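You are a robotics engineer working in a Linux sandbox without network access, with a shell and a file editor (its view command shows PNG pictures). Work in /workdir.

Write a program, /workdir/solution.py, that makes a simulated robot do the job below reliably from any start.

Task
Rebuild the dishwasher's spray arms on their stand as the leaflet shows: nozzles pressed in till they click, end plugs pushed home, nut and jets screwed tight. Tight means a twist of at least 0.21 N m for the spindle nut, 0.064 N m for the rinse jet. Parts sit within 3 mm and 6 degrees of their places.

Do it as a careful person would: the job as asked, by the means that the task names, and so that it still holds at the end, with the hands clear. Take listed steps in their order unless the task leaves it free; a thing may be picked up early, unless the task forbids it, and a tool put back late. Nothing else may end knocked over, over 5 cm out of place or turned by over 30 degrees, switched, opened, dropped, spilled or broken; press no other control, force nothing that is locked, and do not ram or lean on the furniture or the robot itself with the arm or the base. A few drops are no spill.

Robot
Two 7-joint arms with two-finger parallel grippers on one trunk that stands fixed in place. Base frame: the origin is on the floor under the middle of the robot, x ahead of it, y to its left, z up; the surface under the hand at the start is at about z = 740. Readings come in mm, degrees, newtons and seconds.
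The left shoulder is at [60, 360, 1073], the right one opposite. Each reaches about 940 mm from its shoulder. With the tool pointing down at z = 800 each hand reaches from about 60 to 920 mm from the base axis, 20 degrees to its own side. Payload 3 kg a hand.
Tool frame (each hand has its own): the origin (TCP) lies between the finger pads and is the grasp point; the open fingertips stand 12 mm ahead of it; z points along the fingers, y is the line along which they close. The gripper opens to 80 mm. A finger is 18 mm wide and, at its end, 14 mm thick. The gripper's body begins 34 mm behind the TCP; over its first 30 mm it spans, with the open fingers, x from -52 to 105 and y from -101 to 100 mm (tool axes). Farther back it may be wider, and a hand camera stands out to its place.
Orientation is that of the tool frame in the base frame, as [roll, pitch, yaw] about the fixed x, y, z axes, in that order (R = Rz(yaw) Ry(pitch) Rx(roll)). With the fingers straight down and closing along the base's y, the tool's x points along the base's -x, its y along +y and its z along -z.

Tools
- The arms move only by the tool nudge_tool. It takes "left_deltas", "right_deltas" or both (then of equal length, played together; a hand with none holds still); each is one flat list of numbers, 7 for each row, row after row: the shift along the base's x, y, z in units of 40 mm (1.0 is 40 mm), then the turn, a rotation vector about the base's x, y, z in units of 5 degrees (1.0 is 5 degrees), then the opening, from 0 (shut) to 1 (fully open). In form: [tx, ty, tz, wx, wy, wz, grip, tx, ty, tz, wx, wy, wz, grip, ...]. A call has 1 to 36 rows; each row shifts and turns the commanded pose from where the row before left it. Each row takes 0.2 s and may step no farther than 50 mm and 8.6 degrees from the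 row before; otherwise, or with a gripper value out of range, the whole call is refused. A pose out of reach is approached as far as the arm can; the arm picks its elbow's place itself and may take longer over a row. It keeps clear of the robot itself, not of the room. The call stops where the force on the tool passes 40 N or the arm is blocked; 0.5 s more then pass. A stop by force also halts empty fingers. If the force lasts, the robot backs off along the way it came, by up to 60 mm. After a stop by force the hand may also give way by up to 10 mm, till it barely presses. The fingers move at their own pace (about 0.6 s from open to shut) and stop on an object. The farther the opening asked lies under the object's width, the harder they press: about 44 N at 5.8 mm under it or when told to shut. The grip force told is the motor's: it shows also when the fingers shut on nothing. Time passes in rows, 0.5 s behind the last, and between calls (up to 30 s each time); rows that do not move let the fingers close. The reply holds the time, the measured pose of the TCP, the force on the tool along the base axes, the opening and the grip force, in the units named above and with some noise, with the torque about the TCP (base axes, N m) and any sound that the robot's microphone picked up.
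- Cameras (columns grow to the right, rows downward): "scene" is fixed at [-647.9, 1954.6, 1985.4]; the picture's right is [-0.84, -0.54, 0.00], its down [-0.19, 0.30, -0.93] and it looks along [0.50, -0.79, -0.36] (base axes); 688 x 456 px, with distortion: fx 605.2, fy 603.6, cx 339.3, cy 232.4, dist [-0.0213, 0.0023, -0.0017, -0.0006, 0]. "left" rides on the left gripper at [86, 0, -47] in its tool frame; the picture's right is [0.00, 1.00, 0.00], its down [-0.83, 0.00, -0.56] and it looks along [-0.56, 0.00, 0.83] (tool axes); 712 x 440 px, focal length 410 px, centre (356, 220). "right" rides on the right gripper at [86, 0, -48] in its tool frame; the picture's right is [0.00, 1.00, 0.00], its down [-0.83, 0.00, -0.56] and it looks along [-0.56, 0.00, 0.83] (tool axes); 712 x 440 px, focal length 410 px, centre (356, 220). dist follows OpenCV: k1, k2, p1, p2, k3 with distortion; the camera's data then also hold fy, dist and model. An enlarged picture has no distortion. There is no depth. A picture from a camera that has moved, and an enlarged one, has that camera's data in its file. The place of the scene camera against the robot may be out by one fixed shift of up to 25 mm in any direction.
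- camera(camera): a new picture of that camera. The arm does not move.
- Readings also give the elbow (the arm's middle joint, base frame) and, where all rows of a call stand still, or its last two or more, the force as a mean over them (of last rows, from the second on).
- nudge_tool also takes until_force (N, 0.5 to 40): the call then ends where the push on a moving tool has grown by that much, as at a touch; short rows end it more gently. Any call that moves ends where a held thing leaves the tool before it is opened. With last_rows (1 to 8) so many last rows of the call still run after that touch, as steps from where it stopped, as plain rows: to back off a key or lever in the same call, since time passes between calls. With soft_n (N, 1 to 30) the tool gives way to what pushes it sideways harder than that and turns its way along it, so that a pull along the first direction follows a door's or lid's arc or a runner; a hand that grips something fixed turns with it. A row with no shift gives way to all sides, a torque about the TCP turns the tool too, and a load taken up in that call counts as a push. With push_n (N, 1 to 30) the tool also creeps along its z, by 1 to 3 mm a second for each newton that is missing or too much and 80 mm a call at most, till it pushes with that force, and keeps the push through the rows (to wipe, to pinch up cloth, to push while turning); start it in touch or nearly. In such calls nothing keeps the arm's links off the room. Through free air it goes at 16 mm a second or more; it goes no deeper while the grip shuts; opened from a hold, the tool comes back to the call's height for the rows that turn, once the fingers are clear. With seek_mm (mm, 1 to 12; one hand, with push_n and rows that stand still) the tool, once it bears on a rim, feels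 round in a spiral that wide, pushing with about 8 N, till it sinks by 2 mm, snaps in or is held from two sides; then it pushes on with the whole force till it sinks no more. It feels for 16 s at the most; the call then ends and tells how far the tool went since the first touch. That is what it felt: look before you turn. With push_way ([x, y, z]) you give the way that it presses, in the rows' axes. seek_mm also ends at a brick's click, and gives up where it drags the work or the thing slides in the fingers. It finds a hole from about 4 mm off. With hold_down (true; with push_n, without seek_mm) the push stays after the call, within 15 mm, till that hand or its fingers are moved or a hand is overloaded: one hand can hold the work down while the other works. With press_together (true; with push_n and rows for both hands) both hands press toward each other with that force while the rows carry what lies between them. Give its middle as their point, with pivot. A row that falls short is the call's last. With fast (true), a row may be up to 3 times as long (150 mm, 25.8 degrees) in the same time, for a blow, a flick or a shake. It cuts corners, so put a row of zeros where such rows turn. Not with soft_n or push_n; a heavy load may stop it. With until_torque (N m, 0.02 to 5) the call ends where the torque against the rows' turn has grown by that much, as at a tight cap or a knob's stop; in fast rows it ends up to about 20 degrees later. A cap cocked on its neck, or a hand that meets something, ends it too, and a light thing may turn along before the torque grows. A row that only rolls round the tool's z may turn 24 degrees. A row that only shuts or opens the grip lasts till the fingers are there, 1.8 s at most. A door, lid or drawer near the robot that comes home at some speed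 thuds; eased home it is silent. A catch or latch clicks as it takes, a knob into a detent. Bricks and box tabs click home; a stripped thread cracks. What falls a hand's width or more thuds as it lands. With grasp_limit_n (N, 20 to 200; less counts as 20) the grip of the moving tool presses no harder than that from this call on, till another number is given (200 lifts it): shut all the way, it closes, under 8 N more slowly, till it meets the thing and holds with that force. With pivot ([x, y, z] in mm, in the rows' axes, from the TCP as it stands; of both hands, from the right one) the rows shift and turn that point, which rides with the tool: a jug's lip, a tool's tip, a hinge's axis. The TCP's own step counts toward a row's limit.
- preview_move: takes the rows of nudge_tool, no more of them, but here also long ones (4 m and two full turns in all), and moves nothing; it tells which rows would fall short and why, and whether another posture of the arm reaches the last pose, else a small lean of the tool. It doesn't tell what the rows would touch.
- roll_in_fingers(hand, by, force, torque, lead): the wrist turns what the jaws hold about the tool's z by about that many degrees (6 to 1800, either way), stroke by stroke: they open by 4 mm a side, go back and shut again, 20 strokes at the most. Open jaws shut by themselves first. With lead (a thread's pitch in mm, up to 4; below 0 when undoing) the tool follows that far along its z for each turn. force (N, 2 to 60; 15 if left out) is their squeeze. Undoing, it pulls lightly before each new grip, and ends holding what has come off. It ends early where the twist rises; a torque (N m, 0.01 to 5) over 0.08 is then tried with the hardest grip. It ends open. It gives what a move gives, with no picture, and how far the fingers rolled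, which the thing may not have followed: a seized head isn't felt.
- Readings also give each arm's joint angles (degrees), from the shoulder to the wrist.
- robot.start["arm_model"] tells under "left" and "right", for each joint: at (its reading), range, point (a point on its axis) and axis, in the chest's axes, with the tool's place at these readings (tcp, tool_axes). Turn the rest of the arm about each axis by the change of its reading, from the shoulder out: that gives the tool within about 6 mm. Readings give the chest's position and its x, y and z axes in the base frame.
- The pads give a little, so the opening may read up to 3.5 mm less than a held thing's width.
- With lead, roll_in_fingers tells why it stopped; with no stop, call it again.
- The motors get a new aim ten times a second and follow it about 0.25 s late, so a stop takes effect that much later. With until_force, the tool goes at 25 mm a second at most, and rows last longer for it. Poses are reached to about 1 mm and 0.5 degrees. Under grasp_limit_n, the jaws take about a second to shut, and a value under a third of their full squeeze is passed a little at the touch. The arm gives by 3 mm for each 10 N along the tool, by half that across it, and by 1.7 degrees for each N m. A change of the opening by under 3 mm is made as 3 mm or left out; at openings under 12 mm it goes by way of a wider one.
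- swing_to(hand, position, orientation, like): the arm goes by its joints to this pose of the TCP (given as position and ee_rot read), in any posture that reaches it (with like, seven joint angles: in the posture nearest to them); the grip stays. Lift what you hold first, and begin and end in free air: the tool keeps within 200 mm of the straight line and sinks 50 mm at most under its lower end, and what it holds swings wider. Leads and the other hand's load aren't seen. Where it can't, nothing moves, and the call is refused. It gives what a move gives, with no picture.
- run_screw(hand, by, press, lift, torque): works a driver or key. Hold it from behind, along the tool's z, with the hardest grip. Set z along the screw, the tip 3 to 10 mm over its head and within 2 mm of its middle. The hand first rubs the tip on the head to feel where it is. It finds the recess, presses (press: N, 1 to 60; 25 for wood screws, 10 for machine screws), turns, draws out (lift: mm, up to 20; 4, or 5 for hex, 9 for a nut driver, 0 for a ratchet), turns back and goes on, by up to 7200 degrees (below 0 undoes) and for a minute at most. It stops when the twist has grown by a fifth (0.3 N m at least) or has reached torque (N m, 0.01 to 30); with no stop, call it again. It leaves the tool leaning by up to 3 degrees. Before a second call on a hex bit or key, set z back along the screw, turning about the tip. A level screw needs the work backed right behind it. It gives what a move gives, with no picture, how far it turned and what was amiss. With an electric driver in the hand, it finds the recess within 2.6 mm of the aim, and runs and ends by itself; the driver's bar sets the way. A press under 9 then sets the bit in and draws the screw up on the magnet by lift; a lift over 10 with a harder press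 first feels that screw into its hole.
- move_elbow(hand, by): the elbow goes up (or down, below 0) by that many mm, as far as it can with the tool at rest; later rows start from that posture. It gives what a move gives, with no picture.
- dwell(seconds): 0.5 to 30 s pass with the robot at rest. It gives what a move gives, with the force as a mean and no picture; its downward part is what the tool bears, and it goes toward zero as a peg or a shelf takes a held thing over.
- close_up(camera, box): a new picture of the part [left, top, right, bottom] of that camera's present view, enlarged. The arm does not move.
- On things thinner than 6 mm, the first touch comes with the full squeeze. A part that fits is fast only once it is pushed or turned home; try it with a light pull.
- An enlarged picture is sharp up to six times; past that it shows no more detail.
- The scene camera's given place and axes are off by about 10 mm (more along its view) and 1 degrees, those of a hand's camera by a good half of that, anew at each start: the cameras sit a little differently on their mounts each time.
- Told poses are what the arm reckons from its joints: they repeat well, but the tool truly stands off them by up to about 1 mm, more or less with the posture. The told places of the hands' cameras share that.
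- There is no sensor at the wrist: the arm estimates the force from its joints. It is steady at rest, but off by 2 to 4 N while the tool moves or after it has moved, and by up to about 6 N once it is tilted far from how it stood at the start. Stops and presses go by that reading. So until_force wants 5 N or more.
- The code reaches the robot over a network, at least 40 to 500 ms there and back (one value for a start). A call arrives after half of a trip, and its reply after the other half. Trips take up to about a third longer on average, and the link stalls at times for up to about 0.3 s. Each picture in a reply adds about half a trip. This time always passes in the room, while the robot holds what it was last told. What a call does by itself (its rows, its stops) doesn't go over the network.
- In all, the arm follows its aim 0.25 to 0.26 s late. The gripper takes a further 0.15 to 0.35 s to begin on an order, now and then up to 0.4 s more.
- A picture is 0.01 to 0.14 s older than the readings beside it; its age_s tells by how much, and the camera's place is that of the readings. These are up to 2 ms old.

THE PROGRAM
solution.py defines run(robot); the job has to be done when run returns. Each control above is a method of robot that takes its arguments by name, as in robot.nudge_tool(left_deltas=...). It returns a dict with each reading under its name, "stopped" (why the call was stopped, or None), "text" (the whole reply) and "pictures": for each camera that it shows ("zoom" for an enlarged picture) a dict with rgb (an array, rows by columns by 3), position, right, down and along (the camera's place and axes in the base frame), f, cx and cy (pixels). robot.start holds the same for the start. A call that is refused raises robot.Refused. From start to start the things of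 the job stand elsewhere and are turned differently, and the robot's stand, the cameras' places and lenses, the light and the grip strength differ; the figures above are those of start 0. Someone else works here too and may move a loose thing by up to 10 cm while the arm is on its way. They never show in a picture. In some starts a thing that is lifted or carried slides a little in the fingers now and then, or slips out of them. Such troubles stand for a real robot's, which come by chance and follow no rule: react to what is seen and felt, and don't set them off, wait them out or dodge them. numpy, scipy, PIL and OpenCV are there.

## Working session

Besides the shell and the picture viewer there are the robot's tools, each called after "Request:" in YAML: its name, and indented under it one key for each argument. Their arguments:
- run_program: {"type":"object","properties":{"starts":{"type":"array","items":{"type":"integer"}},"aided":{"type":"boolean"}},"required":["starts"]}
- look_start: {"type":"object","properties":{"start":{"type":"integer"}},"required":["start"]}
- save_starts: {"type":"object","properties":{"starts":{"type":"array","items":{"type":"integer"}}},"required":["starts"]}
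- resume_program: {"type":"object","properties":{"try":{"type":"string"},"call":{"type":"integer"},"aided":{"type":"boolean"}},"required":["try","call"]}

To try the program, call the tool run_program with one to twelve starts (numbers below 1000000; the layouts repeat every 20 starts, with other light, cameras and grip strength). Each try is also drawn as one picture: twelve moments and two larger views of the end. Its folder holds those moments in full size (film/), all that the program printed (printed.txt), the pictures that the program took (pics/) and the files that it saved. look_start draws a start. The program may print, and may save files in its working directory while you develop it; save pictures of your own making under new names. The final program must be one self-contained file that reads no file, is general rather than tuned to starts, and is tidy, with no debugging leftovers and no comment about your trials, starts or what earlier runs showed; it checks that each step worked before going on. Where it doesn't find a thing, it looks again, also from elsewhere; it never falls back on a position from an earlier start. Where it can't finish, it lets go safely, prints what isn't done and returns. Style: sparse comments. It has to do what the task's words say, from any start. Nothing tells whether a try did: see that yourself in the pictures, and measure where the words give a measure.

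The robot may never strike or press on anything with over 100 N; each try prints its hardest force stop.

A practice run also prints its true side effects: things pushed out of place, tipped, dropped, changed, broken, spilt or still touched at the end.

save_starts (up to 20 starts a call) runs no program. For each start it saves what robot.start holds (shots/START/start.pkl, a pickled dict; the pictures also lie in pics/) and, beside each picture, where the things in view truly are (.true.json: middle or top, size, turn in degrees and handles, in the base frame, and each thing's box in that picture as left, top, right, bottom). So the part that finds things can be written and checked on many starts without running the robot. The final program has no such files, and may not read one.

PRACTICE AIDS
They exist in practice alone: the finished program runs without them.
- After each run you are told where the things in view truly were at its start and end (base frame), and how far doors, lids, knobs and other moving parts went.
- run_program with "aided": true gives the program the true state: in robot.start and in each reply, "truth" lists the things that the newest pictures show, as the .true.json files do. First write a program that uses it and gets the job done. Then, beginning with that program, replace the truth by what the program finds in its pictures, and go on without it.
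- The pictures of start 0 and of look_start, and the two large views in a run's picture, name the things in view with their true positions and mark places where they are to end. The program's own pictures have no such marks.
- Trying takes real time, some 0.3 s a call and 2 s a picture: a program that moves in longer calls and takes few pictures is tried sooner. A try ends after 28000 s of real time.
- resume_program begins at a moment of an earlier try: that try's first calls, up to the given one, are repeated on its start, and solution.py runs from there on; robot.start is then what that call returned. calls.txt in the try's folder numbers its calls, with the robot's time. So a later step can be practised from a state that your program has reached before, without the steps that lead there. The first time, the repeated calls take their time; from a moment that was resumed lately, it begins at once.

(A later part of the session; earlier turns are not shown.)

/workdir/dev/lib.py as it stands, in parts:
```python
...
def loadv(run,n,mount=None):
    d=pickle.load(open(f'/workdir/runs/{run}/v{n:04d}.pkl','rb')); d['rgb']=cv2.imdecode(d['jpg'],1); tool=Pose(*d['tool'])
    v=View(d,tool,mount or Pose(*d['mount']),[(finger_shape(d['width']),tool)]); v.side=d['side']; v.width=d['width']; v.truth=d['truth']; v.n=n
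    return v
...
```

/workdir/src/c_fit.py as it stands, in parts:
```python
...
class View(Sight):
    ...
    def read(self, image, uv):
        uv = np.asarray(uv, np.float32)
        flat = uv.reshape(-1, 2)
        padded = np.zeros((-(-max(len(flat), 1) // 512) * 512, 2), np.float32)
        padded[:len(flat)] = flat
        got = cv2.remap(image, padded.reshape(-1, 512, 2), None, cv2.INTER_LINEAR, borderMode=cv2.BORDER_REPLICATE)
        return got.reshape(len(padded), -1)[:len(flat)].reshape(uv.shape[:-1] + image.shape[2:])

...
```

```bash
cd /workdir; cat dev/m7.py dev/off.py dev/lg; W=220 dev/lg 045_start99 | tail -70
```

```text
import random
RND = random.Random()
DROPPED = set()
CHANCE = {'blue nozzle': 0.25, 'red nozzle': 0.35, 'end plug': 0.5, 'rinse jet': 0.6}
_arrive = Job.arrive
def arrive(self, arm, tool):
    if arm.load and id(arm.load[0]) not in DROPPED:
        thing = arm.load[0]; DROPPED.add(id(thing))
        if RND.random() < CHANCE.get(thing.name, 1.0):
            way = self.route(arm, arm.aim, aloft(tool, arm.outline()), arm.load)
            way = [p for k, p in enumerate(way)]
            k = RND.randint(min(3, len(way)), len(way))
            arm.play(way[:k])
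            log('SABOTAGE', thing.name, k, len(way), arm.pose.p, self.stand.pose.inv()(arm.pose.p))
            arm.opening = min(80, arm.width + 12)
            arm.play([arm.aim] * 3); arm.set_jaws(0)
            raise Trouble('dropped on purpose')
    return _arrive(self, arm, tool)
Job.arrive = arrive
def run(robot):
    job = begin(robot)
    RND.seed(str(robot.start['left_position']) + str(robot.start['pictures']['left']['position']))
    try:
        if not RESUME: job.survey(); dump(job, 'survey')
        for seats in job.steps: job.do_step(seats)
        job.check_plugs(); job.return_stand()
    except Exception:
        log(traceback.format_exc())
    dump(job, 'end')
    job.withdraw()
    log('UNDONE', [seat.kind.name for seats in job.steps for seat in seats if not seat.done])
os_=__import__('os'); os_.environ['OFFLINE']='1'
exec(open('/workdir/dev/lib.py').read()); exec(open('/workdir/dev/hooks.py').read())
class Fake:
    Refused=ValueError
    def __init__(s,st): s.start=pickle.load(open(f'/workdir/shots/{st%20}/start.pkl','rb'))
def getjob(run,n=None):
    fs=sorted(glob.glob(f'/workdir/runs/{run}/s0*.pkl')+glob.glob(f'/workdir/runs/{run}/s1*.pkl'))
    f=[f for f in fs if n is None or int(os.path.basename(f)[1:5])<=n][-1]
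    job=Job(Fake(int(run.split('start')[1].split('_')[0])))
    d=pickle.load(open(f,'rb'))
    if d['things'][1][0]=='leaflet':
        T=d['things']; T[1:4]=[T[2],T[3],T[1]]
        if T[3][1] and (T[3][1][0][0]<750): T[3]=('leaflet',(vec(T[0][1][0][0]+320,0,740),np.eye(3)),None,False)
    restore(job,d)
    for a in job.arms: a.pose=a.aim
    return job
def open_seats(job,key):
    return [s for g in job.steps for s in g if s.kind is KINDS[key] and not s.part]
#!/bin/bash
# lg run [from-call] : log without plain moves
awk -v from=${2:-0} '{n=substr($1,2)+0} /^\[/{on=(n>=from)} on' /workdir/runs/$1/log.txt | grep -v "  \. nudge_tool {'[a-z]*_deltas': [0-9]*} .*[0-9]\]\( head pan.*\)\?$" | grep -v "preview_move.*reach.*every\|^    [~^ ]*$" | sed 's/ head pan, tilt: \[[^]]*\]//; s/np.float64//g; s/array//g' | cut -c1-${W:-260}
[1285 2613s] sight 1285 rinse jet [-2.66  1.84 -0.01  0.    0.    0.43] 0.38
[1287 2618s] sight 1287 board [0.03 0.   0.   0.   0.   0.02] 0.9
[1287 2618s] found rinse jet [ 587.  -343.1  746. ] z[-0.74  0.32  0.59] yaw 156.5 0.66
[1287 2618s] plan rinse jet right 20.8 RELAY [ 586.98 -343.11  745.95] [87.  9.] [ 590.   -240.    745.95] [-33.   9.] [ 2.31 -7.4  12.75] 20.0 3.0
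[1288 2618s]   . preview_move {'right_deltas': 15} every row is in reach
[1289 2618s]   . preview_move {'right_deltas': 20} every row is in reach
[1291 2626s] sight 1291 board [ 0.08 -0.11  0.    0.    0.   -0.02] 0.87
[1291 2626s] sight 1291 rinse jet [-8.12  9.05 -0.   -0.   -0.   82.31] 0.47
[1292 2626s] sight 1292 rinse jet [ 0.33  0.23  0.   -0.    0.   -0.52] 0.38
[1292 2626s] plan rinse jet right 22.4 RELAY [ 578.86 -334.06  745.95] [59. 36.] [ 560.   -390.    767.35] [180.   0.] [11.05  0.    0.5 ] 17.0 1.5
[1293 2626s]   . preview_move {'right_deltas': 13} every row is in reach
[1294 2626s]   . preview_move {'right_deltas': 21} every row is in reach
[1294 2626s] TROUBLE found no free grasp on the rinse jet
[1300 2642s] sight 1298 board [ 0.31  0.24  0.    0.    0.   -0.02] 0.91
[1300 2642s] found rinse jet [ 575.1 -341.5  760. ] z[0. 0. 1.] yaw -0.1 0.63
[1300 2642s] plan rinse jet right 1.1 final [ 575.14 -341.5   760.  ] [90. -0.] [ 512.31 -141.05  823.81] [77. -0.] [-0.   -0.   15.25] 14.7 7.0
[1301 2642s]   . preview_move {'right_deltas': 7} every row is in reach
[1302 2642s]   . preview_move {'right_deltas': 21} every row is in reach
[1304 2649s] sight 1304 board [-0.14 -0.23  0.    0.    0.    0.01] 0.87
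[1304 2649s] sight 1304 rinse jet [ 2.69 -8.69 -0.    0.    0.    4.76] 0.29
[1306 2653s] sight 1306 board [-0.25  0.35  0.    0.    0.    0.01] 0.91
[1306 2653s] found rinse jet [ 574.4 -342.7  745.9] z[0.73 0.35 0.59] yaw 25.8 0.65
[1306 2653s] TROUBLE found no way to take the rinse jet
[1311 2661s] sight 1309 board [ 0.06 -0.09  0.    0.    0.   -0.01] 0.91
[1311 2661s] found rinse jet [ 573.9 -340.7  760. ] z[0. 0. 1.] yaw 3.3 0.65
[1311 2661s] plan rinse jet right 1.1 final [ 573.93 -340.69  760.  ] [33. -0.] [ 512.31 -141.05  823.81] [77. -0.] [-0.   -0.   15.25] 14.7 7.0
[1312 2661s]   . preview_move {'right_deltas': 7} every row is in reach
[1313 2661s]   . preview_move {'right_deltas': 23} every row is in reach
[1315 2668s] sight 1315 board [ 0.02 -0.29  0.    0.    0.   -0.02] 0.84
[1315 2668s] sight 1315 rinse jet [-3.35 -5.98 -0.    0.    0.    6.63] 0.36
[1317 2670s] sight 1317 board [-0.22  0.4   0.    0.    0.    0.05] 0.92
[1317 2670s] found rinse jet [ 584.2 -335.4  747.4] z[-0.69 -0.72  0.  ] yaw -133.6 0.61
[1317 2670s] plan rinse jet right 24.7 RELAY [ 584.22 -335.39  747.35] [91. 15.] [ 565.   -390.    767.35] [-75.  15.] [ 8.12  5.37 -0.03] 20.0 3.0
[1318 2670s]   . preview_move {'right_deltas': 15} every row is in reach
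[1319 2670s]   . preview_move {'right_deltas': 25} every row is in reach
[1321 2678s] sight 1321 board [ 0.18 -0.05  0.    0.    0.   -0.06] 0.87
[1321 2678s] sight 1321 rinse jet [-6.29  0.3   0.    0.   -0.   28.56] 0.39
[1323 2682s] sight 1323 board [0.21 0.13 0.   0.   0.   0.02] 0.91
[1323 2682s] found rinse jet [ 575.9 -341.   747.3] z[0.95 0.31 0.  ] yaw 17.8 0.63
[1323 2682s] plan rinse jet right 26.1 RELAY [ 575.89 -340.98  747.35] [63. 30.] [ 565.   -390.    767.35] [15. 30.] [ 8.2  -7.26 12.6 ] 20.0 1.5
[1324 2682s]   . preview_move {'right_deltas': 15} every row is in reach
[1325 2682s]   . preview_move {'right_deltas': 20} every row is in reach
[1327 2690s] sight 1327 board [-0.32 -0.41  0.    0.    0.   -0.  ] 0.91
[1327 2690s] sight 1327 rinse jet [ -3.26   3.19   0.     0.     0.   -33.28] 0.37
[1329 2695s] sight 1329 board [0.09 0.63 0.   0.   0.   0.02] 0.89
[1329 2695s] found rinse jet [ 577.5 -341.9  760. ] z[0. 0. 1.] yaw 15.6 0.73
[1329 2695s] plan rinse jet right 1.1 final [ 577.46 -341.9   760.  ] [-14.   0.] [ 512.31 -141.05  823.81] [17. -0.] [-0.   -0.   15.25] 14.7 7.0
[1330 2695s]   . preview_move {'right_deltas': 7} every row is in reach
[1331 2695s]   . preview_move {'right_deltas': 21} every row is in reach
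[1333 2700s] sight 1333 board [-0.07 -0.86  0.    0.    0.   -0.03] 0.81
[1333 2700s] sight 1333 rinse jet [ -8.37   2.22  -0.     0.     0.   -10.07] 0.41
[1335 2703s] sight 1335 board [0.24 0.74 0.   0.   0.   0.02] 0.92
[1335 2703s] found rinse jet [ 586.3 -340.4  747.3] z[-0.99 -0.13  0.  ] yaw -172.3 0.65
[1335 2703s] TROUBLE found no way to take the rinse jet
[1335 2703s] Traceback (most recent call last):
  File "solution.py", line 2372, in run
    for seats in job.steps: job.do_step(seats)
  File "solution.py", line 2241, in do_step
    self.fit_one([seat for seat in seats if not seat.part])
  File "solution.py", line 2218, in fit_one
    plan = self.approach(thing, seats)
  File "solution.py", line 1700, in approach
    plan = self.plan(thing, seats)
  File "solution.py", line 1655, in plan
    plan = self.planner.plan(thing, seats)
  File "solution.py", line 1334, in plan
    raise Trouble(f'found no way to take the {thing.name}')
<run_path>.Trouble: found no way to take the rinse jet

[1337 2710s] UNDONE ['rinse jet']
```

```bash
cd /workdir; cat src/g_crew.py src/e_site.py
```

```text
# ---------------------------------------------------------------- moving about and looking

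SURVEY = ((470, 380, 31), (660, 350, 18), (600, 100, -20), (620, 100, 8), (480, 110, 29))
FRINGES = ((400, 130, 40), (400, 420, 40), (560, 560, 30), (720, 480, 0), (720, 200, -10))


def around(point, size):
    return point + grid((size,) * 3, size)


def aloft(tool, points):
    """The tool pose, raised till its points would clear the stand wherever that has been moved to."""
    return tool.shifted(EZ * max(0, TABLE + SPINDLE_TOP + 15 - tool(points)[:, 2].min()))


class Crew:
    """The two arms and what they know of the bench."""

    def __init__(self, robot):
        self.robot, self.site = robot, Site()
        self.arms = [Arm(robot, 'right'), Arm(robot, 'left')]
        self.planner = Planner(self.arms, self.site)
        self.stand = self.site.things[0]

    def route(self, arm, start, goal, load=None, margin=15):
        """Up, across and down, clear of everything known."""
        terrain, points = self.site.terrain(but=load and load[0]), arm.outline(load)
        way = [start] + arm.glide(start, goal)
        top = float(max(p.p[2] + margin - terrain.headroom(p(points), margin) for p in way))
        if norm((goal.p - start.p)[:2]) > 150:
            top = max(top, *(aloft(p, points).p[2] for p in way if p.p[2] < 1000), 0)
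        over, above = (Pose((*p.p[:2], max(top, p.p[2])), p.R) for p in (start, goal))
        up, down = straight(start, over, 35) + [over], [above] + straight(above, goal, 30)
        way = (up if top > start.p[2] else []) + arm.glide(over, above) + (down if top > goal.p[2] else [])
        way = [arm.drawn_in(pose) for pose in way]
        return [pose for a, b in zip([start] + way, way) for pose in straight(a, b, 49, 8.5)]

    def raise_to(self, arm, height):
        if arm.aim.p[2] < height:
            arm.fly(self.route(arm, arm.aim, Pose((*arm.aim.p[:2], height), arm.aim.R)), settle=0)

    def park(self, arm):
        if not arm.parked:
            self.raise_to(arm, 940)
            arm.fly(self.route(arm, arm.aim, arm.home), settle=0)
            if arm.joints[1] < -35:
                arm.lift_elbow()

    def call_out(self, arm):
        """Gives one arm the room over the bench."""
        self.park(self.arms[arm is self.arms[0]])
        if arm.parked:
            arm.unwind()

    def travel(self, arm, goal, margin=15):
        self.call_out(arm)
        arm.fly(self.route(arm, arm.aim, goal, arm.load, margin))

    def nearest_arm(self, point):
        return min(self.arms, key=lambda arm: norm(arm.pivots[0] - point) + 0.2 * norm(arm.pose.p - point))

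    def gaze(self, arm, point, yaw, pitch, distance):
        """Takes a picture with the point in its middle, from the nearest stance that the arm can take."""
        changes = sorted(itertools.product(range(-120, 121, 30), range(0, -61, -10)), key=lambda c: abs(c[0]) / 10 - c[1])
        stances = [stance(arm.bearing(point) + yaw + more_yaw, pitch + more_pitch) for more_yaw, more_pitch in changes]
        poses = [Pose(point - R @ (MOUNT.p + distance * MOUNT.R[:, 2]), R) for R in stances]
        terrain = self.site.terrain()
        for pose, room in zip(poses, arm.solve(poses)[1]):
            if room > 8 and terrain.headroom(pose(arm.outline()), 15) > 12:
                self.travel(arm, pose)
                return arm.look()
        raise Trouble('found no place to look from')

    def scan(self, arm, places=SURVEY):
        views = []
        arm.opening = 80.0
        for x, y, pitch in places:
            self.travel(arm, Pose((x, arm.sign * y, 1060), stance(0, pitch)))
            views.append(arm.look())
        if arm.cast is None:
            arm.cast = np.median([v.cast for v in views], 0)
        for view in views:
            view.cast = arm.cast
        return views

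    def spot_stand(self, view):
        """The stand's pose as a camera sees it whose mount isn't known yet."""
        for guess in [self.stand.pose] * bool(self.stand.pose) + [None]:
            guess = guess or (guesses([view], self.stand.kind, Pose(), TABLE, BENCH, 1) or [Pose()])[0]
            pose = home_in([view], STAND, guess, (24, 24, 24), 4, 3)
            pose, merit = fit([view], STAND, pose, (3, 3, 3, 1, 1, 1), 1.5)
            if merit > 0.5:
                return pose

    def calibrate(self, arm, views):
        best = np.inf
        for _ in range(4):
            seen = next(filter(None, map(self.spot_stand, views[::-1])), None)
            if not seen:
                views = self.scan(arm)
                continue
            self.stand.place(Pose((*seen.p[:2], TABLE), rz(seen.yaw)))
            middle, views, poses = seen.p * (1, 1, 0) + EZ * (TABLE + 25), [], []
            for yaw, pitch, distance in ((0, -15, 270), (-65, 0, 250), (65, 0, 250), (0, 15, 290)):
                views.append(self.gaze(arm, middle, yaw, pitch, distance))
                poses.append(self.spot_stand(views[-1]))
            if all(poses):
                mount, pose, scatter = find_mount(views, poses)
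                log('mount', arm.side, MOUNT.gap(mount), ps(pose), scatter)
                if scatter < best:
                    best, arm.mount = scatter, mount
                    self.stand.place(pose)
                if scatter < 2:
                    break
        if best > 3.5:
            raise Trouble('could not see the stand well enough to trust the cameras')

    def survey(self):
        views = []
        for arm in self.arms:
            arm.move(Pose((*arm.aim.p[:2], 1060), arm.aim.R))
        for arm in self.arms:
            own = self.scan(arm)
            self.calibrate(arm, own)
            for view in own:
                view.camera = view.tool @ arm.mount
            views += own
        self.park(self.arms[1])
        self.refresh(views)

    def sight(self, thing, views, spread=4.0):
        """Checks a resting thing against pictures and notes its pose. Gives whether it is there (None: not in view)."""
        poses = [thing.pose] if thing.host else thing.kind.rockings(thing.pose)
        found = [self.site.settle(views, thing, guess, spread) for guess in poses]
        # A slight tilt hardly shows from the end.
        end_on = abs(unit(views[0].camera.p - thing.middle) @ thing.pose.R[:, 1]) < 0.4
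        pose, merit = max(found, key=lambda f: (f[1] or 0) + 0.15 * (end_on and f is found[0]))
        if len(found) > 1: log('   rock', end_on, [(round(f[0].R[2, 2], 2), f[1] and round(f[1], 2)) for f in found])
        log('sight', views[0].n, thing.name, thing.pose.gap(pose), merit and round(merit, 2))
        DRAW.append((views[0].n, thing.name, pose.p, pose.R))
        if merit is None:
            return None
        if merit > SURE:
            thing.place(pose)
        return bool(merit > SURE)

    def sight_mounted(self, thing, view):
        """Checks the stand, and the spray arms from there up to a fitted part. Gives whether the last in view is there."""
        below = self.sight_mounted(thing.host, view) if thing.host else None
        own = self.sight(thing, [view], 5) if thing.shape.radius > 50 else None
        return below if own is None else own

    def sight_near(self, view, point, but=None):
        for thing in self.site.things:
            if thing.present and thing is not but and not thing.host:
                if np.linalg.norm(thing.pose(thing.shape.cloud) - point, axis=1).min() < 70:
                    self.sight(thing, [view])

    def refresh(self, views, wanted=None, region=BENCH, least=SURE):
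        """Brings what is known in line with new pictures. A wanted thing is looked for in any way that it can lie."""
        doubted = []
        for thing in self.site.things:
            if thing.present and not thing.host and thing.shape is not LEAFLET:
                core = thing.pose(thing.kind.core)
                plain = [v for v in views if v.shows(core, self.site.bodies(but=thing)).mean() > 0.6]
                if plain and not self.sight(thing, plain):
                    doubted.append(thing)
        for thing in doubted:
            thing.lost = True
        for kind in map(KINDS.get, STOCK):
            sought = bool(wanted) and kind is wanted.kind
            self.site.find(views, kind, not wanted, region, least if sought or not wanted else 0.6)
        for thing in doubted:
            thing.lost = False

    def search(self, thing, views=()):
        """Looks for a lost thing: round its last place from several sides, then all over the bench."""
        views = list(views)
        if thing.pose:
            last, reach = thing.middle, 130 + thing.shape.radius
            last[2] = min(last[2], FLOORS[0])
            region = np.maximum(last[:2] - reach, BENCH[0]), np.minimum(last[:2] + reach, BENCH[1])
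            arm = next((arm for arm in self.arms if arm.load), None) or self.nearest_arm(last)
            arm.opening = 0.0 if arm.load else 80.0
            for yaw in (0, 60, -60):
                views.append(self.gaze(arm, last, yaw, 15, 350))
                if len(views) > 1 or thing.shape.radius > 50:
                    self.refresh(views, thing, region, SURE + 0.12)
                if not thing.lost:
                    return
        if not any(arm.load for arm in self.arms):
            for places, least in ((SURVEY, SURE + 0.1), (FRINGES, SURE + 0.1), (SURVEY, SURE)):
                self.refresh([view for arm in self.arms for view in self.scan(arm, places)], thing, least=least)
                if not thing.lost:
                    return
        raise Trouble(f'could not find the {thing.name}')
# ---------------------------------------------------------------- what stands where

BENCH = (vec(180, -760), vec(1140, 760))
FLOORS = (TABLE + BOARD_TOP, TABLE, TABLE + PLATE_TOP, TABLE + WASH_TOP)
SURE = 0.42
STOCK = dict(stand=1, board=2, leaflet=1, blue=4, red=2, plug=2, ring=1, jet=2, wash=1, rinse=1, coupling=1, bush=1, nut=1)


class Thing:
    """One thing on the bench. Once it is fitted, its pose is kept relative to its host."""

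    def __init__(self, kind):
        self.kind, self.shape, self.name = kind, kind.shape, kind.name
        self.host = self.local = None
        self.lost, self.held, self.snags = True, False, 0

    @property
    def pose(self):
        return self.host.pose @ self.local if self.host else self.local

    @property
    def middle(self):
        return self.pose(self.shape.middle)

    @property
    def present(self):
        return not (self.lost or self.held) and (not self.host or self.host.present)

    def place(self, pose):
        self.local, self.lost = self.host.pose.inv() @ pose if self.host else pose, False

    def attach(self, host):
        pose, self.host = self.pose, host
        self.place(pose)

    def lose(self):
        self.attach(None)
        self.lost, self.held = True, False

    def rides_on(self, other):
        return self.host is not None and (self.host is other or self.host.rides_on(other))


class Terrain:
    """A height map in millimetre cells. What clears it can also be lowered and lifted straight."""

    def __init__(self, bodies):
        self.size = (BENCH[1] - BENCH[0]).astype(int)
        self.maps = {0: np.full(self.size, TABLE, np.float32)}
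        for shape, pose in bodies:
            cloud = pose(shape.cloud)
            (i0, j0), (i1, j1) = self.cells(cloud.min(0) - 2), self.cells(cloud.max(0) + 2)
            xy = np.mgrid[i0:i1 + 1, j0:j1 + 1].reshape(2, -1).T + BENCH[0]
            patch = self.maps[0][i0:i1 + 1, j0:j1 + 1]
            patch[:] = np.maximum(patch, shape.heights(pose, xy).reshape(patch.shape))

    def cells(self, points):
        return tuple(np.clip(points[..., k] + float(0.5 - BENCH[0][k]), 0, int(self.size[k]) - 1).astype(int) for k in (0, 1))

    def height(self, points, margin=0):
        if margin not in self.maps:
            disc = cv2.getStructuringElement(cv2.MORPH_ELLIPSE if margin < 12 else cv2.MORPH_RECT, (2 * margin + 1,) * 2)
            self.maps[margin] = cv2.dilate(self.maps[0], disc)
        i, j = self.cells(points)
        return self.maps[margin].take(i * self.size[1] + j)

    def headroom(self, points, margin):
        """For each set of points, the least height over whatever stands within the margin."""
        return (points[..., 2] - self.height(points, margin)).min(-1)

    def level_with(self, points, floor):
        return np.abs(self.height(points, 2) - floor) < 1.5


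class Site:
    def __init__(self):
        self.things = [Thing(KINDS[name]) for name, count in STOCK.items() for _ in range(count)]

    def all(self, kind):
        return [t for t in self.things if t.kind is kind]

    def bodies(self, but=None):
        return [(t.shape, t.pose) for t in self.things if t is not but and t.present]

    def terrain(self, but=None):
        return Terrain(self.bodies(but))

    def settle(self, views, thing, pose, spread=4.0):
        """Sharpens a guess of a resting thing. Gives its pose and how well the pictures bear it out."""
        kind, level = thing.kind, abs(pose.R[2, 2]) > 0.99
        riders = [t for t in self.things if t.host is thing and t.kind.stem and not t.held]
        shape = Group(thing.shape, [(t.shape, t.local) for t in riders]) if riders else thing.shape
        others = [t for t in self.things if t is not thing and t not in riders and (t.present or t.rides_on(thing))]
        blockers = [(t.shape, pose @ thing.pose.inv() @ t.pose if t.rides_on(thing) else t.pose) for t in others]
        views = [v for v in views if v.shows(pose(shape.cloud[::5]), blockers).mean() > (0.02 if thing.host else 0.15)]
        if not views:
            return pose, None
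        spun = not level or kind.order < 24
        grain = float(np.clip(spread / 3, 1.0, shape.radius / 8))
        spin = spun * min(30, np.degrees(spread / shape.radius) + 4 * (kind.shape is RINSE_ARM))

        def match(guess):
            seen, merit = fit(views, shape, guess, (2, 2, 0.2 * (shape is not BOARD), 0, 0, spun * (2 if thing.host else 5)), 1.5, blockers)
            colour = tint(views, kind, seen, blockers)
            if not (level or thing.host) and any(s.depth(p.inv()(seen(shape.cloud))) > 3 for s, p in blockers if s in (BOARD, STAND)):
                merit *= 0.6
            return seen, merit * min(1.0, colour / 0.5 if thing.lost else 1.0 if thing.host else 0.6 + colour)

        def search(guess):
            return match(home_in(views, shape, guess, (spread, spread, 0), grain, spin, blockers))

        best = search(pose) if thing.lost else max(match(pose), search(pose), key=lambda found: found[1])
        if best[1] < 0.6 and not (level or thing.host) and spread > shape.radius / 2:
            starts = [rest.spun(yaw, shape.middle) for rest in kind.rockings(pose, 40 * (kind.order > 2)) for yaw in range(0, 360, 45)]
            turned = max(map(search, starts[1:]), key=lambda found: found[1])
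            best = turned if turned[1] > best[1] + 0.1 * (not thing.lost) else best
        return best

    def find(self, views, kind, usual=True, region=BENCH, least=SURE):
        """Looks for the lost things of a kind: where they are kept, or in any way that they can lie."""
        lost = [t for t in self.all(kind) if t.lost and not t.held]
        if not lost:
            return
        terrain, found = self.terrain(), []
        tall = [(shape, pose) for shape, pose in self.bodies() if shape is not BOARD]
        ways = list(itertools.product(kind.rests, FLOORS))
        if not kind.grips:
            ways = [(kind.rests[0], TABLE)]
        elif usual:
            ways = [(kind.rests[0], FLOORS[0])] + [(kind.rests[1], TABLE)] * (kind.shape is NOZZLE)
        for rest, floor in ways:
            if kind.stem and rest is kind.rests[0] and floor != FLOORS[0]:
                continue
            for guess in guesses(views, kind, rest, floor, region, len(lost) + 3, tall, terrain.level_with):
                pose, merit = self.settle(views, lost[0], guess, 4 if kind.grips else 12)
                if merit and merit > (0.6 if kind.shape is LEAFLET else least):
                    found.append((merit, pose))
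        for merit, pose in sorted(found, key=lambda f: -f[0]):
            middle = pose(kind.shape.middle)
            if lost and all(norm((t.middle - middle)[:2]) > kind.shape.radius for t in self.all(kind) if t.present):
                log('found', kind.name, ps(pose), round(merit, 2))
                thing = min(lost, key=lambda t: norm(t.middle - middle) if t.pose else np.inf)
                lost.remove(thing)
                if kind.shape is STAND and thing.pose and pose.R[:, 0] @ thing.pose.R[:, 0] < 0:
                    pose = pose @ Pose(R=rz(180))
                thing.place(pose)
```

```bash
cd /workdir; cat src/c_fit.py; cat dev/mv.py
```

```text
# ---------------------------------------------------------------- pictures

def edge_field(tone):
    """Edge directions as doubled angles, so that both polarities count alike."""
    smooth = cv2.GaussianBlur(tone, (0, 0), 0.7)
    gx, gy = (cv2.Sobel(smooth, cv2.CV_32F, *d, scale=1 / 8) for d in ((1, 0), (0, 1)))
    xx, yy, xy = (gx * gx).mean(2), (gy * gy).mean(2), (gx * gy).mean(2)
    return np.dstack([xx - yy, 2 * xy]) / (xx + yy + 0.015 ** 2)[..., None]


def hues(rgb):
    r, g, b = cv2.split(np.log(rgb.astype(np.float32) + 8))
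    return np.dstack([r - g, b - g, (r + g + b) / 3])


def colour_cast(rgb):
    """How far a camera's colours are off, judged by the bench's wood."""
    off = hues(rgb[::4, ::4]).reshape(-1, 3) - WOOD
    wood = (np.abs(off) < vec(0.13, 0.15, 0.45)).all(1)
    return np.median(off[wood], 0) * vec(1, 1, 0) if wood.mean() > 0.1 else np.zeros(3)


class Sight:
    """A camera at a pose, with the things that may stand in its way."""

    def __init__(self, camera, blockers, f=410.0, centre=(356, 220), size=(712, 440)):
        self.camera, self.blockers, self.f = camera, list(blockers), f
        self.centre, self.size = vec(*centre) - 0.5, vec(*size)

    def project(self, points):
        q = (np.asarray(points) - self.camera.p) @ self.camera.R
        return self.centre + self.f * q[..., :2] / np.maximum(q[..., 2:], 1.0)

    def inside(self, uv, border=3):
        return np.all((uv >= border) & (uv < self.size - border), -1)

    def scale(self, point):
        """Pixels for each mm at that point."""
        return self.f / max((point - self.camera.p) @ self.camera.R[:, 2], 1.0)

    def scale_of(self, shape, pose):
        cloud = pose(shape.cloud)
        inside = self.inside(self.project(cloud))
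        return self.scale((cloud[inside] if inside.any() else cloud).mean(0))

    def shows(self, points, blockers=()):
        seen = self.inside(self.project(points))
        for shape, pose in self.blockers + list(blockers):
            back, sight = pose.inv(), points - self.camera.p
            to = pose(shape.middle) - self.camera.p
            share = np.clip(sight @ to / np.sum(sight ** 2, 1), 0, 1)
            near = seen & (np.linalg.norm(share[:, None] * sight - to, axis=1) < shape.radius)
            if near.any():
                seen[near] = ~shape.hides(back(self.camera.p), back(points[near]))
        return seen


class View(Sight):
    """A picture from a hand's camera."""

    def __init__(self, picture, tool, mount, blockers=(), cast=None):
        self.rgb, self.tool = np.asarray(picture['rgb'], np.uint8), tool
        super().__init__(tool @ mount, blockers, picture['f'], (picture['cx'], picture['cy']), self.rgb.shape[1::-1])
        self.cast = colour_cast(self.rgb) if cast is None else cast
        self.tone = cv2.GaussianBlur(np.log(self.rgb.astype(np.float32) + 25), (0, 0), 0.9)
        self._slopes, self._likeness = None, {}

    def read(self, image, uv):
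        uv = np.asarray(uv, np.float32)
        flat = uv.reshape(-1, 2)
        padded = np.zeros((-(-max(len(flat), 1) // 512) * 512, 2), np.float32)
        padded[:len(flat)] = flat
        got = cv2.remap(image, padded.reshape(-1, 512, 2), None, cv2.INTER_LINEAR, borderMode=cv2.BORDER_REPLICATE)
        return got.reshape(len(padded), -1)[:len(flat)].reshape(uv.shape[:-1] + image.shape[2:])

    def slopes(self, blur):
        if self._slopes is None:
            self._slopes = edge_field(self.tone)
        return cv2.GaussianBlur(self._slopes, (0, 0), blur) * np.float32(np.hypot(1, blur / 2))

    def likeness(self, colour):
        """How well each pixel has that colour, from 0 to 1."""
        if colour not in self._likeness:
            mean, spread = COLOURS[colour]
            off = (hues(cv2.GaussianBlur(self.rgb, (0, 0), 0.8)) - self.cast - mean) / spread
            self._likeness[colour] = (1 / (1 + (np.sum(off ** 2, 2) / 2) ** 2)).astype(np.float32)
        return self._likeness[colour]

    def outline(self, shape, pose, blockers=(), spacing=6.0):
        """The shape's visible edge points and tangents, in its own frame."""
        return shape.edges(pose.inv()(self.camera.p), spacing / self.scale_of(shape, pose), lambda p: self.shows(pose(p), blockers))

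    def normals(self, points, tangents):
        uv = self.project(points)
        along = unit(self.project(points + 0.1 * tangents) - uv)
        return uv, along[..., ::-1] * vec(-1, 1)

    def nearest_edges(self, uv, normal, reach):
        """For each point the offset along its normal to the likeliest edge, and that edge's strength."""
        span = int(np.ceil(2.2 * reach)) + 2
        steps = np.arange(-span, span + 1)
        line = uv[:, None] + steps[:, None] * normal[:, None]
        side = normal[:, None, ::-1] * vec(1, -1)
        profile = sum(self.read(self.tone, line + k * side) for k in (-2, 0, 2)) / 3
        slope = np.sqrt(np.mean((profile[:, 2:] - profile[:, :-2]) ** 2, 2)) / 2
        left, mid, right = slope[:, :-2], slope[:, 1:-1], slope[:, 2:]
        steps = steps[2:-2]
        strength = mid / (mid + 0.015) * ((mid >= left) & (mid > right) & (mid > 0.005))
        best = np.argmax(strength * np.exp(-0.5 * (steps / reach) ** 2), 1)
        left, mid, right, strength = (a[np.arange(len(uv)), best] for a in (left, mid, right, strength))
        return steps[best] + 0.5 * (right - left) / np.maximum(2 * mid - left - right, 1e-6) * (strength > 0), strength


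class Match:
    """Edge points of a shape, paired with the picture's edges."""

    def __init__(self, view, shape, pose, reach, blockers=()):
        self.view, self.reach = view, reach
        self.points, self.tangents = view.outline(shape, pose, blockers)
        uv, self.normal = view.normals(pose(self.points), self.tangents @ pose.R.T)
        self.offset, self.strength = view.nearest_edges(uv, self.normal, reach)
        self.uv = uv + self.offset[:, None] * self.normal
        self.weight = np.sqrt(self.strength)

    def misses(self, pose):
        return np.sum((self.view.project(pose(self.points)) - self.uv) * self.normal, 1)

    def agreement(self, tolerance):
        return self.strength * np.exp(-0.5 * (self.offset / tolerance) ** 2)


def slide(views, shape, pose, offsets, yaws=(0,), grain=1.0, blockers=()):
    """Scores the shape's edges at every shift and yaw; gives an array, yaws by shifts."""
    score, count = np.zeros((len(yaws), len(offsets))), np.zeros((len(yaws), 1))
    for view in views:
        scale = view.scale_of(shape, pose)
        field = view.slopes(max(0.7, 0.6 * grain * scale))
        for k, yaw in enumerate(yaws):
            turned = Pose(pose.p, rz(yaw) @ pose.R)
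            points, tangents = view.outline(shape, turned, blockers, max(5.0, 1.5 * grain * scale))
            points, tangents = (a[::1 + len(a) // 160] for a in (points, tangents))
            if len(points):
                _, n = view.normals(turned(points), tangents @ turned.R.T)
                doubled = np.c_[n[:, 0] ** 2 - n[:, 1] ** 2, 2 * n[:, 0] * n[:, 1]]
                uv = view.project(turned(points) + offsets[:, None])
                score[k] += np.sum(np.sum(view.read(field, uv) * doubled, 2) * view.inside(uv), 1)
                count[k] += len(points)
    return score / np.maximum(count, 8)


def grid(spans, step, axes=np.eye(3)):
    ticks = [np.arange(-round(s / step), round(s / step) + 1) * step for s in spans]
    return np.stack(np.meshgrid(*ticks), -1).reshape(-1, 3) @ axes.T


def fit(views, shape, pose, slack, reach=1.0, blockers=(), axes=np.eye(3)):
    """Draws a pose onto the pictures' edges. slack is its leeway in mm and degrees along axes.

    Gives the pose and a quality from 0 to 1."""
    basis = np.kron(np.eye(2), axes) * np.asarray(slack, float)
    x = np.zeros(6)
    for share in (1.0, 0.7, 0.45, 0.3, 0.2, 0.15):
        now = pose.nudged(basis @ x)
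        matches = [Match(v, shape, now, max(1.3, reach * share * v.scale_of(shape, now)), blockers) for v in views]
        if sum(len(m.points) for m in matches) < 8:
            return pose, 0.0
        weight = np.concatenate([m.weight / m.reach for m in matches])

        def misses(y):
            return np.concatenate([m.misses(pose.nudged(basis @ y)) for m in matches])

        reaches = np.concatenate([np.full(len(m.points), m.reach) for m in matches])
        for _ in range(3):
            r = misses(x)
            J = np.column_stack([(misses(x + 0.01 * e) - r) / 0.01 if s else 0 * r for e, s in zip(np.eye(6), slack)])
            w = (weight / (1 + (r / reaches) ** 2)) ** 2 / 4
            x = x - np.linalg.solve(J.T @ (J * w[:, None]) + np.eye(6), J.T @ (w * r) + x)
    pose = pose.nudged(basis @ x)
    return pose, quality(views, shape, pose, blockers)


def quality(views, shape, pose, blockers=()):
    """The share of the shape's edges that the pictures show. Pictures from several places get more leeway."""
    leeway = 0.25 if all(norm(v.tool.p - views[0].tool.p) < 5 for v in views) else 1.5
    matches = [Match(v, shape, pose, max(1.0, leeway * v.scale_of(shape, pose)), blockers) for v in views]
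    scores = np.concatenate([m.agreement(m.reach) for m in matches])
    across = np.concatenate([np.abs(m.tangents[:, 0]) < 0.9 for m in matches])
    share = scores.sum() / max(len(scores), 20)
    # A long thing's long edges alone don't tell whether it has moved along them.
    return float(min(share, 0.15 + scores[across].mean()) if shape.radius > 50 and across.sum() > 8 else share)


def home_in(views, shape, pose, spans, grain, yaw_span=0.0, blockers=(), axes=np.eye(3), down_to=0.8):
    """Searches the shifts (and yaws) round a pose, from coarse to fine."""
    spans = np.asarray(spans, float)
    while True:
        step = np.degrees(grain / shape.radius)
        yaws = np.arange(-round(yaw_span / step), round(yaw_span / step) + 1) * step
        offsets = grid(spans, grain, axes)
        score = slide(views, shape, pose, offsets, yaws, grain, blockers)
        k, j = np.unravel_index(score.argmax(), score.shape)
        pose = Pose(pose.p + offsets[j], rz(yaws[k]) @ pose.R)
        if grain <= down_to:
            return pose
        spans, yaw_span, grain = np.minimum(spans, 1.5 * grain), min(yaw_span, step), grain / 2


def tint(views, kind, pose, blockers=()):
    """How well the placed thing shows its colour, from 0 to 1."""
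    points, values = pose(kind.core), []
    for view in views:
        values += list(view.read(view.likeness(kind.colour), view.project(points[view.shows(points, blockers)])))
    return float(np.sum(values) / max(len(values), 8))


def standing_out(tone, radius):
    """How far each pixel differs from the ground round it, from 0 to 1."""
    ground = cv2.medianBlur(((tone[1::3, 1::3] - 3.2) * 100).astype(np.uint8), 2 * radius + 1)
    off = np.mean((tone - cv2.resize(ground.astype(np.float32) / 100 + 3.205, tone.shape[1::-1])) ** 2, 2)
    return off / (off + 0.07 ** 2)


class Overhead:
    """Pictures laid on a level plane, where a thing's outline from above can be searched for everywhere."""

    def __init__(self, views, kind, z, step, region, blockers):
        self.step = step
        xs, ys = (np.arange(low, high, step) for low, high in zip(*region))
        self.points = points = np.dstack([*np.meshgrid(xs, ys), np.full((len(ys), len(xs)), z)])
        total, weights = 0.0, 1e-3
        for view in views:
            uv, coarse = view.project(points), points[1::3, 1::3]
            seen = view.shows(coarse.reshape(-1, 3), blockers).reshape(coarse.shape[:2]).astype(np.float32)
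            seen = cv2.resize(cv2.erode(seen, np.ones((3, 3))), (len(xs), len(ys)))
            weight = (seen * unit(view.camera.p - points)[..., 2] ** 10).astype(np.float32)[..., None]
            tone = view.read(cv2.GaussianBlur(view.tone, (0, 0), 0.3 * step), uv)
            edges, colour = edge_field(tone), view.read(view.likeness(kind.colour), uv)
            edges -= 0.8 * cv2.GaussianBlur(edges, (0, 0), 3)
            if kind.shape.radius < 50:
                colour *= standing_out(tone, int(17 / step))
            elif kind.grips:
                colour *= 0.25 * standing_out(tone, int(40 / step))
            total, weights = total + weight * np.dstack([edges, colour]), weights + weight
        self.fields = total / weights

    def score(self, shape, R):
        half = int((shape.radius + norm(shape.middle)) / self.step) + 5
        size, pose = 2 * half + 1, Pose(R=R)
        points, tangents = shape.edges(R.T @ EZ * 1e4, self.step)
        points, (tx, ty, _) = pose(points), (tangents @ R.T).T
        cells = tuple(np.round(points[:, 1::-1] / self.step).astype(int).T + half)
        stamps = np.zeros((3, size, size), np.float32)
        np.add.at(stamps[0], cells, (ty * ty - tx * tx) / len(points))
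        np.add.at(stamps[1], cells, -2 * tx * ty / len(points))
        for hull in shape.hulls:
            cv2.fillConvexPoly(stamps[2], cv2.convexHull(np.round(pose(hull)[:, :2] / self.step + half).astype(np.int32)), 1)
        around = cv2.dilate(stamps[2], np.ones((9, 9))) - cv2.dilate(stamps[2], np.ones((3, 3)))
        stamps[2] = 0.6 * stamps[2] / stamps[2].sum() - 0.4 * around / around.sum()
        return sum(cv2.filter2D(field, -1, cv2.GaussianBlur(stamp, (0, 0), 0.6), borderType=cv2.BORDER_CONSTANT)
                   for field, stamp in zip(cv2.split(self.fields), stamps))


def guesses(views, kind, rest, floor, region, count, blockers=(), free=None):
    """The likeliest places of a thing that rests that way on that height; free tells where it may lie."""
    shape = LEAFLET_FOOT if kind.shape is LEAFLET else kind.shape
    step = float(np.clip(shape.radius / 50, 1.5, 3.5))
    widest = max((rest(h) for h in shape.hulls), key=lambda h: np.ptp(h[:, :2], axis=0).prod())
    top = widest[:, 2].max() - (0 if abs(rest.R[2, 2]) > 0.99 else 0.35 * np.ptp(widest[:, 2]))
    if free:
        xy = np.moveaxis(np.mgrid[tuple(slice(low, high, 10) for low, high in zip(*region))], 0, -1)
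        xy = xy[free(xy, floor)]
        if not len(xy):
            return []
        region = xy.min(0) - 15, xy.max(0) + 15
    plane = Overhead(views, kind, floor + top, step, region, blockers)
    if free:
        plane.fields[~free(plane.points, floor)] = 0
    period = 360 / kind.order if abs(rest.R[2, 2]) > 0.99 else 360
    yaws = np.linspace(0, period, int(np.ceil(np.radians(period) * shape.radius / (3 * step))), endpoint=False)
    if shape is LEAFLET_FOOT:
        yaws = yaws[np.abs(wrap(yaws)) < 50]
    best, best_yaw = np.full(plane.points.shape[:2], -9.0), np.zeros(plane.points.shape[:2])
    for yaw in yaws:
        score = plane.score(shape, rz(yaw) @ rest.R)
        best_yaw[score > best] = yaw
        best = np.maximum(best, score)
    found = []
    while len(found) < count and best.max() > 0.1:
        j, i = np.unravel_index(best.argmax(), best.shape)
        found.append(Pose((*plane.points[j, i, :2], floor), rz(best_yaw[j, i])) @ rest)
        cv2.circle(best, (int(i), int(j)), int(min(0.7 * shape.radius, 0.5 * np.ptp(shape.cloud, axis=0)[:2].min()) / step), -9, -1)
    return found


def find_mount(views, poses):
    """Where the camera sits on the hand, from the stand's pose in each view and from the open fingers.

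    Gives the mount, the stand's pose and by how many mm the views disagree."""
    stand = Pose((*poses[0].p[:2], TABLE), rz(poses[0].yaw))
    matches, fingers = [Match(v, STAND, p, 1.5) for v, p in zip(views, poses)], []
    # Unknown are the mount, the stand, the fingers, and how far the arm stands off its told pose in each view.
    leeway = np.r_[8, 8, 8, 0.4, 0.4, 0.4, 99, 99, 0.5, 0.1, 0.1, 99, 0.6, 0.6, 0.6, [0.6, 0.6, 0.6, 0.1, 0.1, 0.1] * len(views)]
    x = np.zeros(len(leeway))

    def misses(y):
        for view in views:
            view.camera = view.tool @ MOUNT.nudged(y[:6])
        pixels = np.concatenate([0.3 * m.weight * m.misses(stand.nudged(y[6:12] + off)) for m, off in zip(matches, y[15:].reshape(-1, 6))] +
                                [0.3 * m.weight * m.misses(m.view.tool @ Pose(y[12:15])) for m in fingers])
        return np.r_[pixels / (1 + (pixels / 0.4) ** 2) ** 0.25, y / leeway]

    for reach in (7, 3, 1.5, None):
        x = least_squares(misses, x, x_scale=np.minimum(leeway, 3), ftol=1e-4).x
        misses(x)
        if reach:
            fingers = [Match(v, v.blockers[0][0], v.tool @ Pose(x[12:15]), reach) for v in views]
    stand = stand.nudged(x[6:12])
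    scatter = max(np.sqrt(np.average(m.misses(stand) ** 2, weights=m.weight + 1e-6)) / m.view.scale(stand.p) for m in matches)
    return MOUNT.nudged(x[:6]), stand, scatter
# mv.py cols scale run:n,n,... run:n-n
exec(open('/workdir/dev/lib.py').read())
K={k.name:k for k in KINDS.values()}; ims=[]
for a in sys.argv[3:]:
  run,spec=a.split(':'); run=run if 'start' in run else run.replace('_','_start'); al=nums(run); ns=[]
  for s in spec.split(','):
    lo,hi=(map(int,s.split('-')) if '-' in s else (int(s),)*2); ns+=[n for n in al if lo<=n<=hi]
  try: D=pickle.load(open(f'/workdir/runs/{run}/draw.pkl','rb'))
  except Exception: D=[]
  for n in ns:
    v=loadv(run,n); im=draw(v,[(K[d[1]].shape,Pose(d[2],d[3])) for d in D if d[0]==n and d[1] not in('board',) and not os.environ.get('RAW')])[::-1,::-1].copy()
    cv2.putText(im,run[9:]+' '+str(n),(8,425),0,1.1,(255,255,0),2); ims.append(im)
mont(ims,int(sys.argv[1]),sc=float(sys.argv[2]),flip=False)
```

```bash
cd /workdir; W=200 dev/lg 045_start99 | grep -n "jet" | grep -v "preview\|hyp" | head -40
```

```text
17:[42 83s] found rinse jet [ 623.2 -473.5  760. ] z[0. 0. 1.] yaw 29.7 0.66
18:[42 83s] found rinse jet [ 633.7 -414.5  760. ] z[0. 0. 1.] yaw 20.0 0.64
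34:[49 121s] sight 49 rinse jet [ -0.45  -0.56   0.     0.     0.   -10.22] 0.63
35:[49 121s] sight 49 rinse jet [-1.12 -0.2   0.01  0.    0.   -3.33] 0.67
55:[74 160s] sight 72 rinse jet [-0.25  0.55 -0.01  0.    0.    0.1 ] 0.57
56:[74 160s] sight 72 rinse jet [ 0.39  0.23 -0.    0.    0.   -0.17] 0.68
193:[250 498s] sight 248 rinse jet [ 0.67 -0.23  0.    0.    0.    0.32] 0.51
194:[250 498s] sight 248 rinse jet [ 0.57 -0.33  0.    0.    0.    0.26] 0.51
592:[777 1467s] sight 775 rinse jet [-0.23 -0.16 -0.    0.    0.   -0.07] 0.66
593:[777 1467s] sight 775 rinse jet [-0.17 -0.24 -0.    0.    0.    0.24] 0.64
640:[825 1547s] sight 825 rinse jet [ 0.81 -1.16  0.    0.    0.   -3.57] 0.53
641:[825 1547s] sight 825 rinse jet [ 0.71 -0.45  0.    0.    0.    0.08] 0.59
685:[894 1668s] sight 874 rinse jet [-0.19  0.95 -0.    0.    0.    6.54] 0.62
686:[894 1668s] sight 874 rinse jet [-0.19  0.82 -0.01  0.    0.    0.46] 0.66
723:[942 1756s] sight 940 rinse jet [-0.58  0.49 -0.01  0.    0.   -0.16] 0.63
724:[942 1756s] sight 940 rinse jet [-0.58 -0.17 -0.    0.    0.   -0.19] 0.66
768:[979 1952s] plan rinse jet right 1.0 final [ 623.01 -473.65  759.98] [-7. -0.] [ 512.68 -140.43  823.86] [-43.   0.] [-0.   -0.   15.25] 14.7 7.0
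773:[986 1971s] sight 986 rinse jet [ 0.45 -0.83 -0.    0.    0.    2.91] 0.83
774:[986 1971s] sight 986 rinse jet [ 0.41 -1.05 -0.    0.    0.   -2.6 ] 0.77
775:[987 1971s] sight 987 rinse jet [-0.02  0.04  0.02  0.    0.    0.12] 0.82
777:[997 1986s] grip rinse jet 14.0 14.7 [ 0.41 -0.34  0.35  0.13  0.18  0.07]
778:[999 1989s] SABOTAGE rinse jet 8 16 [ 578.9 -341.2  883.5] [   6.38 -303.3   143.41]
781:[1007 2003s] sight 1005 rinse jet [-0.34  0.42 -0.    0.    0.   -0.23] 0.67
782:[1007 2003s] found rinse jet [ 575.6 -342.4  760. ] z[0. 0. 1.] yaw -6.8 0.63
783:[1007 2003s] plan rinse jet right 1.1 final [ 575.64 -342.43  760.  ] [83. -0.] [ 512.68 -140.43  823.86] [77. -0.] [-0.   -0.   15.25] 14.7 7.0
787:[1011 2010s] sight 1011 rinse jet [ 2.59 -8.28 -0.    0.    0.   11.28] 0.29
789:[1013 2014s] sight 1011 rinse jet [ 0.2   0.27  0.    0.    0.   -0.15] 0.77
790:[1013 2014s] found rinse jet [ 578.5 -333.9  747.4] z[ 0.1  -0.99  0.  ] yaw -84.4 0.63
791:[1013 2014s] TROUBLE found no way to take the rinse jet
792:[1014 2018s] plan rinse jet right 1.0 final [ 633.68 -414.98  759.99] [-10.   0.] [ 512.68 -140.43  823.86] [17. -0.] [-0.   -0.   15.25] 14.7 7.0
796:[1018 2022s] sight 1018 rinse jet [-0.19 -0.61 -0.    0.    0.    0.46] 0.74
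797:[1019 2022s] sight 1019 rinse jet [-0.01 -0.09 -0.01  0.    0.   -0.43] 0.79
799:[1026 2034s] grip rinse jet 14.0 14.7 [ 0.63 -0.32  0.17 -0.1   0.02 -0.22]
800:[1028 2038s] SABOTAGE rinse jet 11 14 [ 528.4 -174.8  883.9] [   5.38 -129.41  143.79]
802:[1036 2051s] sight 1034 rinse jet [-0.26 -0.37 -0.    0.   -0.    0.33] 0.59
803:[1036 2051s] found rinse jet [ 516.3 -170.7  747.3] z[-0.71  0.7   0.  ] yaw 135.2 0.82
804:[1036 2051s] plan rinse jet left 25.3 RELAY [ 516.27 -170.67  747.35] [-90.  23.] [550.   135.   767.35] [75. 23.] [-10.21   3.16   2.18] 20.0 7.0
809:[1042 2069s] sight 1042 rinse jet [-0.66 -0.95 -0.   -0.   -0.   -0.75] 0.69
810:[1043 2069s] sight 1043 rinse jet [-0.02 -0.01  0.04  0.   -0.   -0.31] 0.78
812:[1051 2081s] grip rinse jet 18.4 20.0 [ 0.39 -0.03  0.    0.    0.09  0.26]
```

```bash
cd /workdir; RAW=1 python3 dev/mv.py 2 1 045_99:1005,1011,1013,1304; cat > /tmp/q.py <<'E'
exec(open('/workdir/dev/off.py').read())
for n in (1005,1011,1304,1333):
    v=loadv('045_start99',n)
    for t in v.truth:
        if 'jet' in str(t.get('name')) or 'board' in str(t.get('name')): print(n,t)
E
python3 /tmp/q.py | cut -c1-400
```

```text
1005 {'name': 'rinse jet', 'centre': [633.0, -415.0, 765.0], 'size': [15.0, 17.0, 22.0], 'yaw': -100.0, 'tilt': 0, 'foot_top_z': [754.0, 776.0]}
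1011 {'name': 'rinse jet', 'centre': [633.0, -415.0, 765.0], 'size': [15.0, 17.0, 22.0], 'yaw': -100.0, 'tilt': 0, 'foot_top_z': [754.0, 776.0]}
1304 {'name': 'rinse jet', 'centre': [460.0, 36.0, 829.0], 'size': [15.0, 17.0, 22.0], 'yaw': -14.0, 'tilt': 0, 'foot_top_z': [818.0, 840.0]}
1333 {'name': 'rinse jet', 'centre': [460.0, 36.0, 829.0], 'size': [15.0, 17.0, 22.0], 'yaw': -14.0, 'tilt': 0, 'foot_top_z': [818.0, 840.0]}
```

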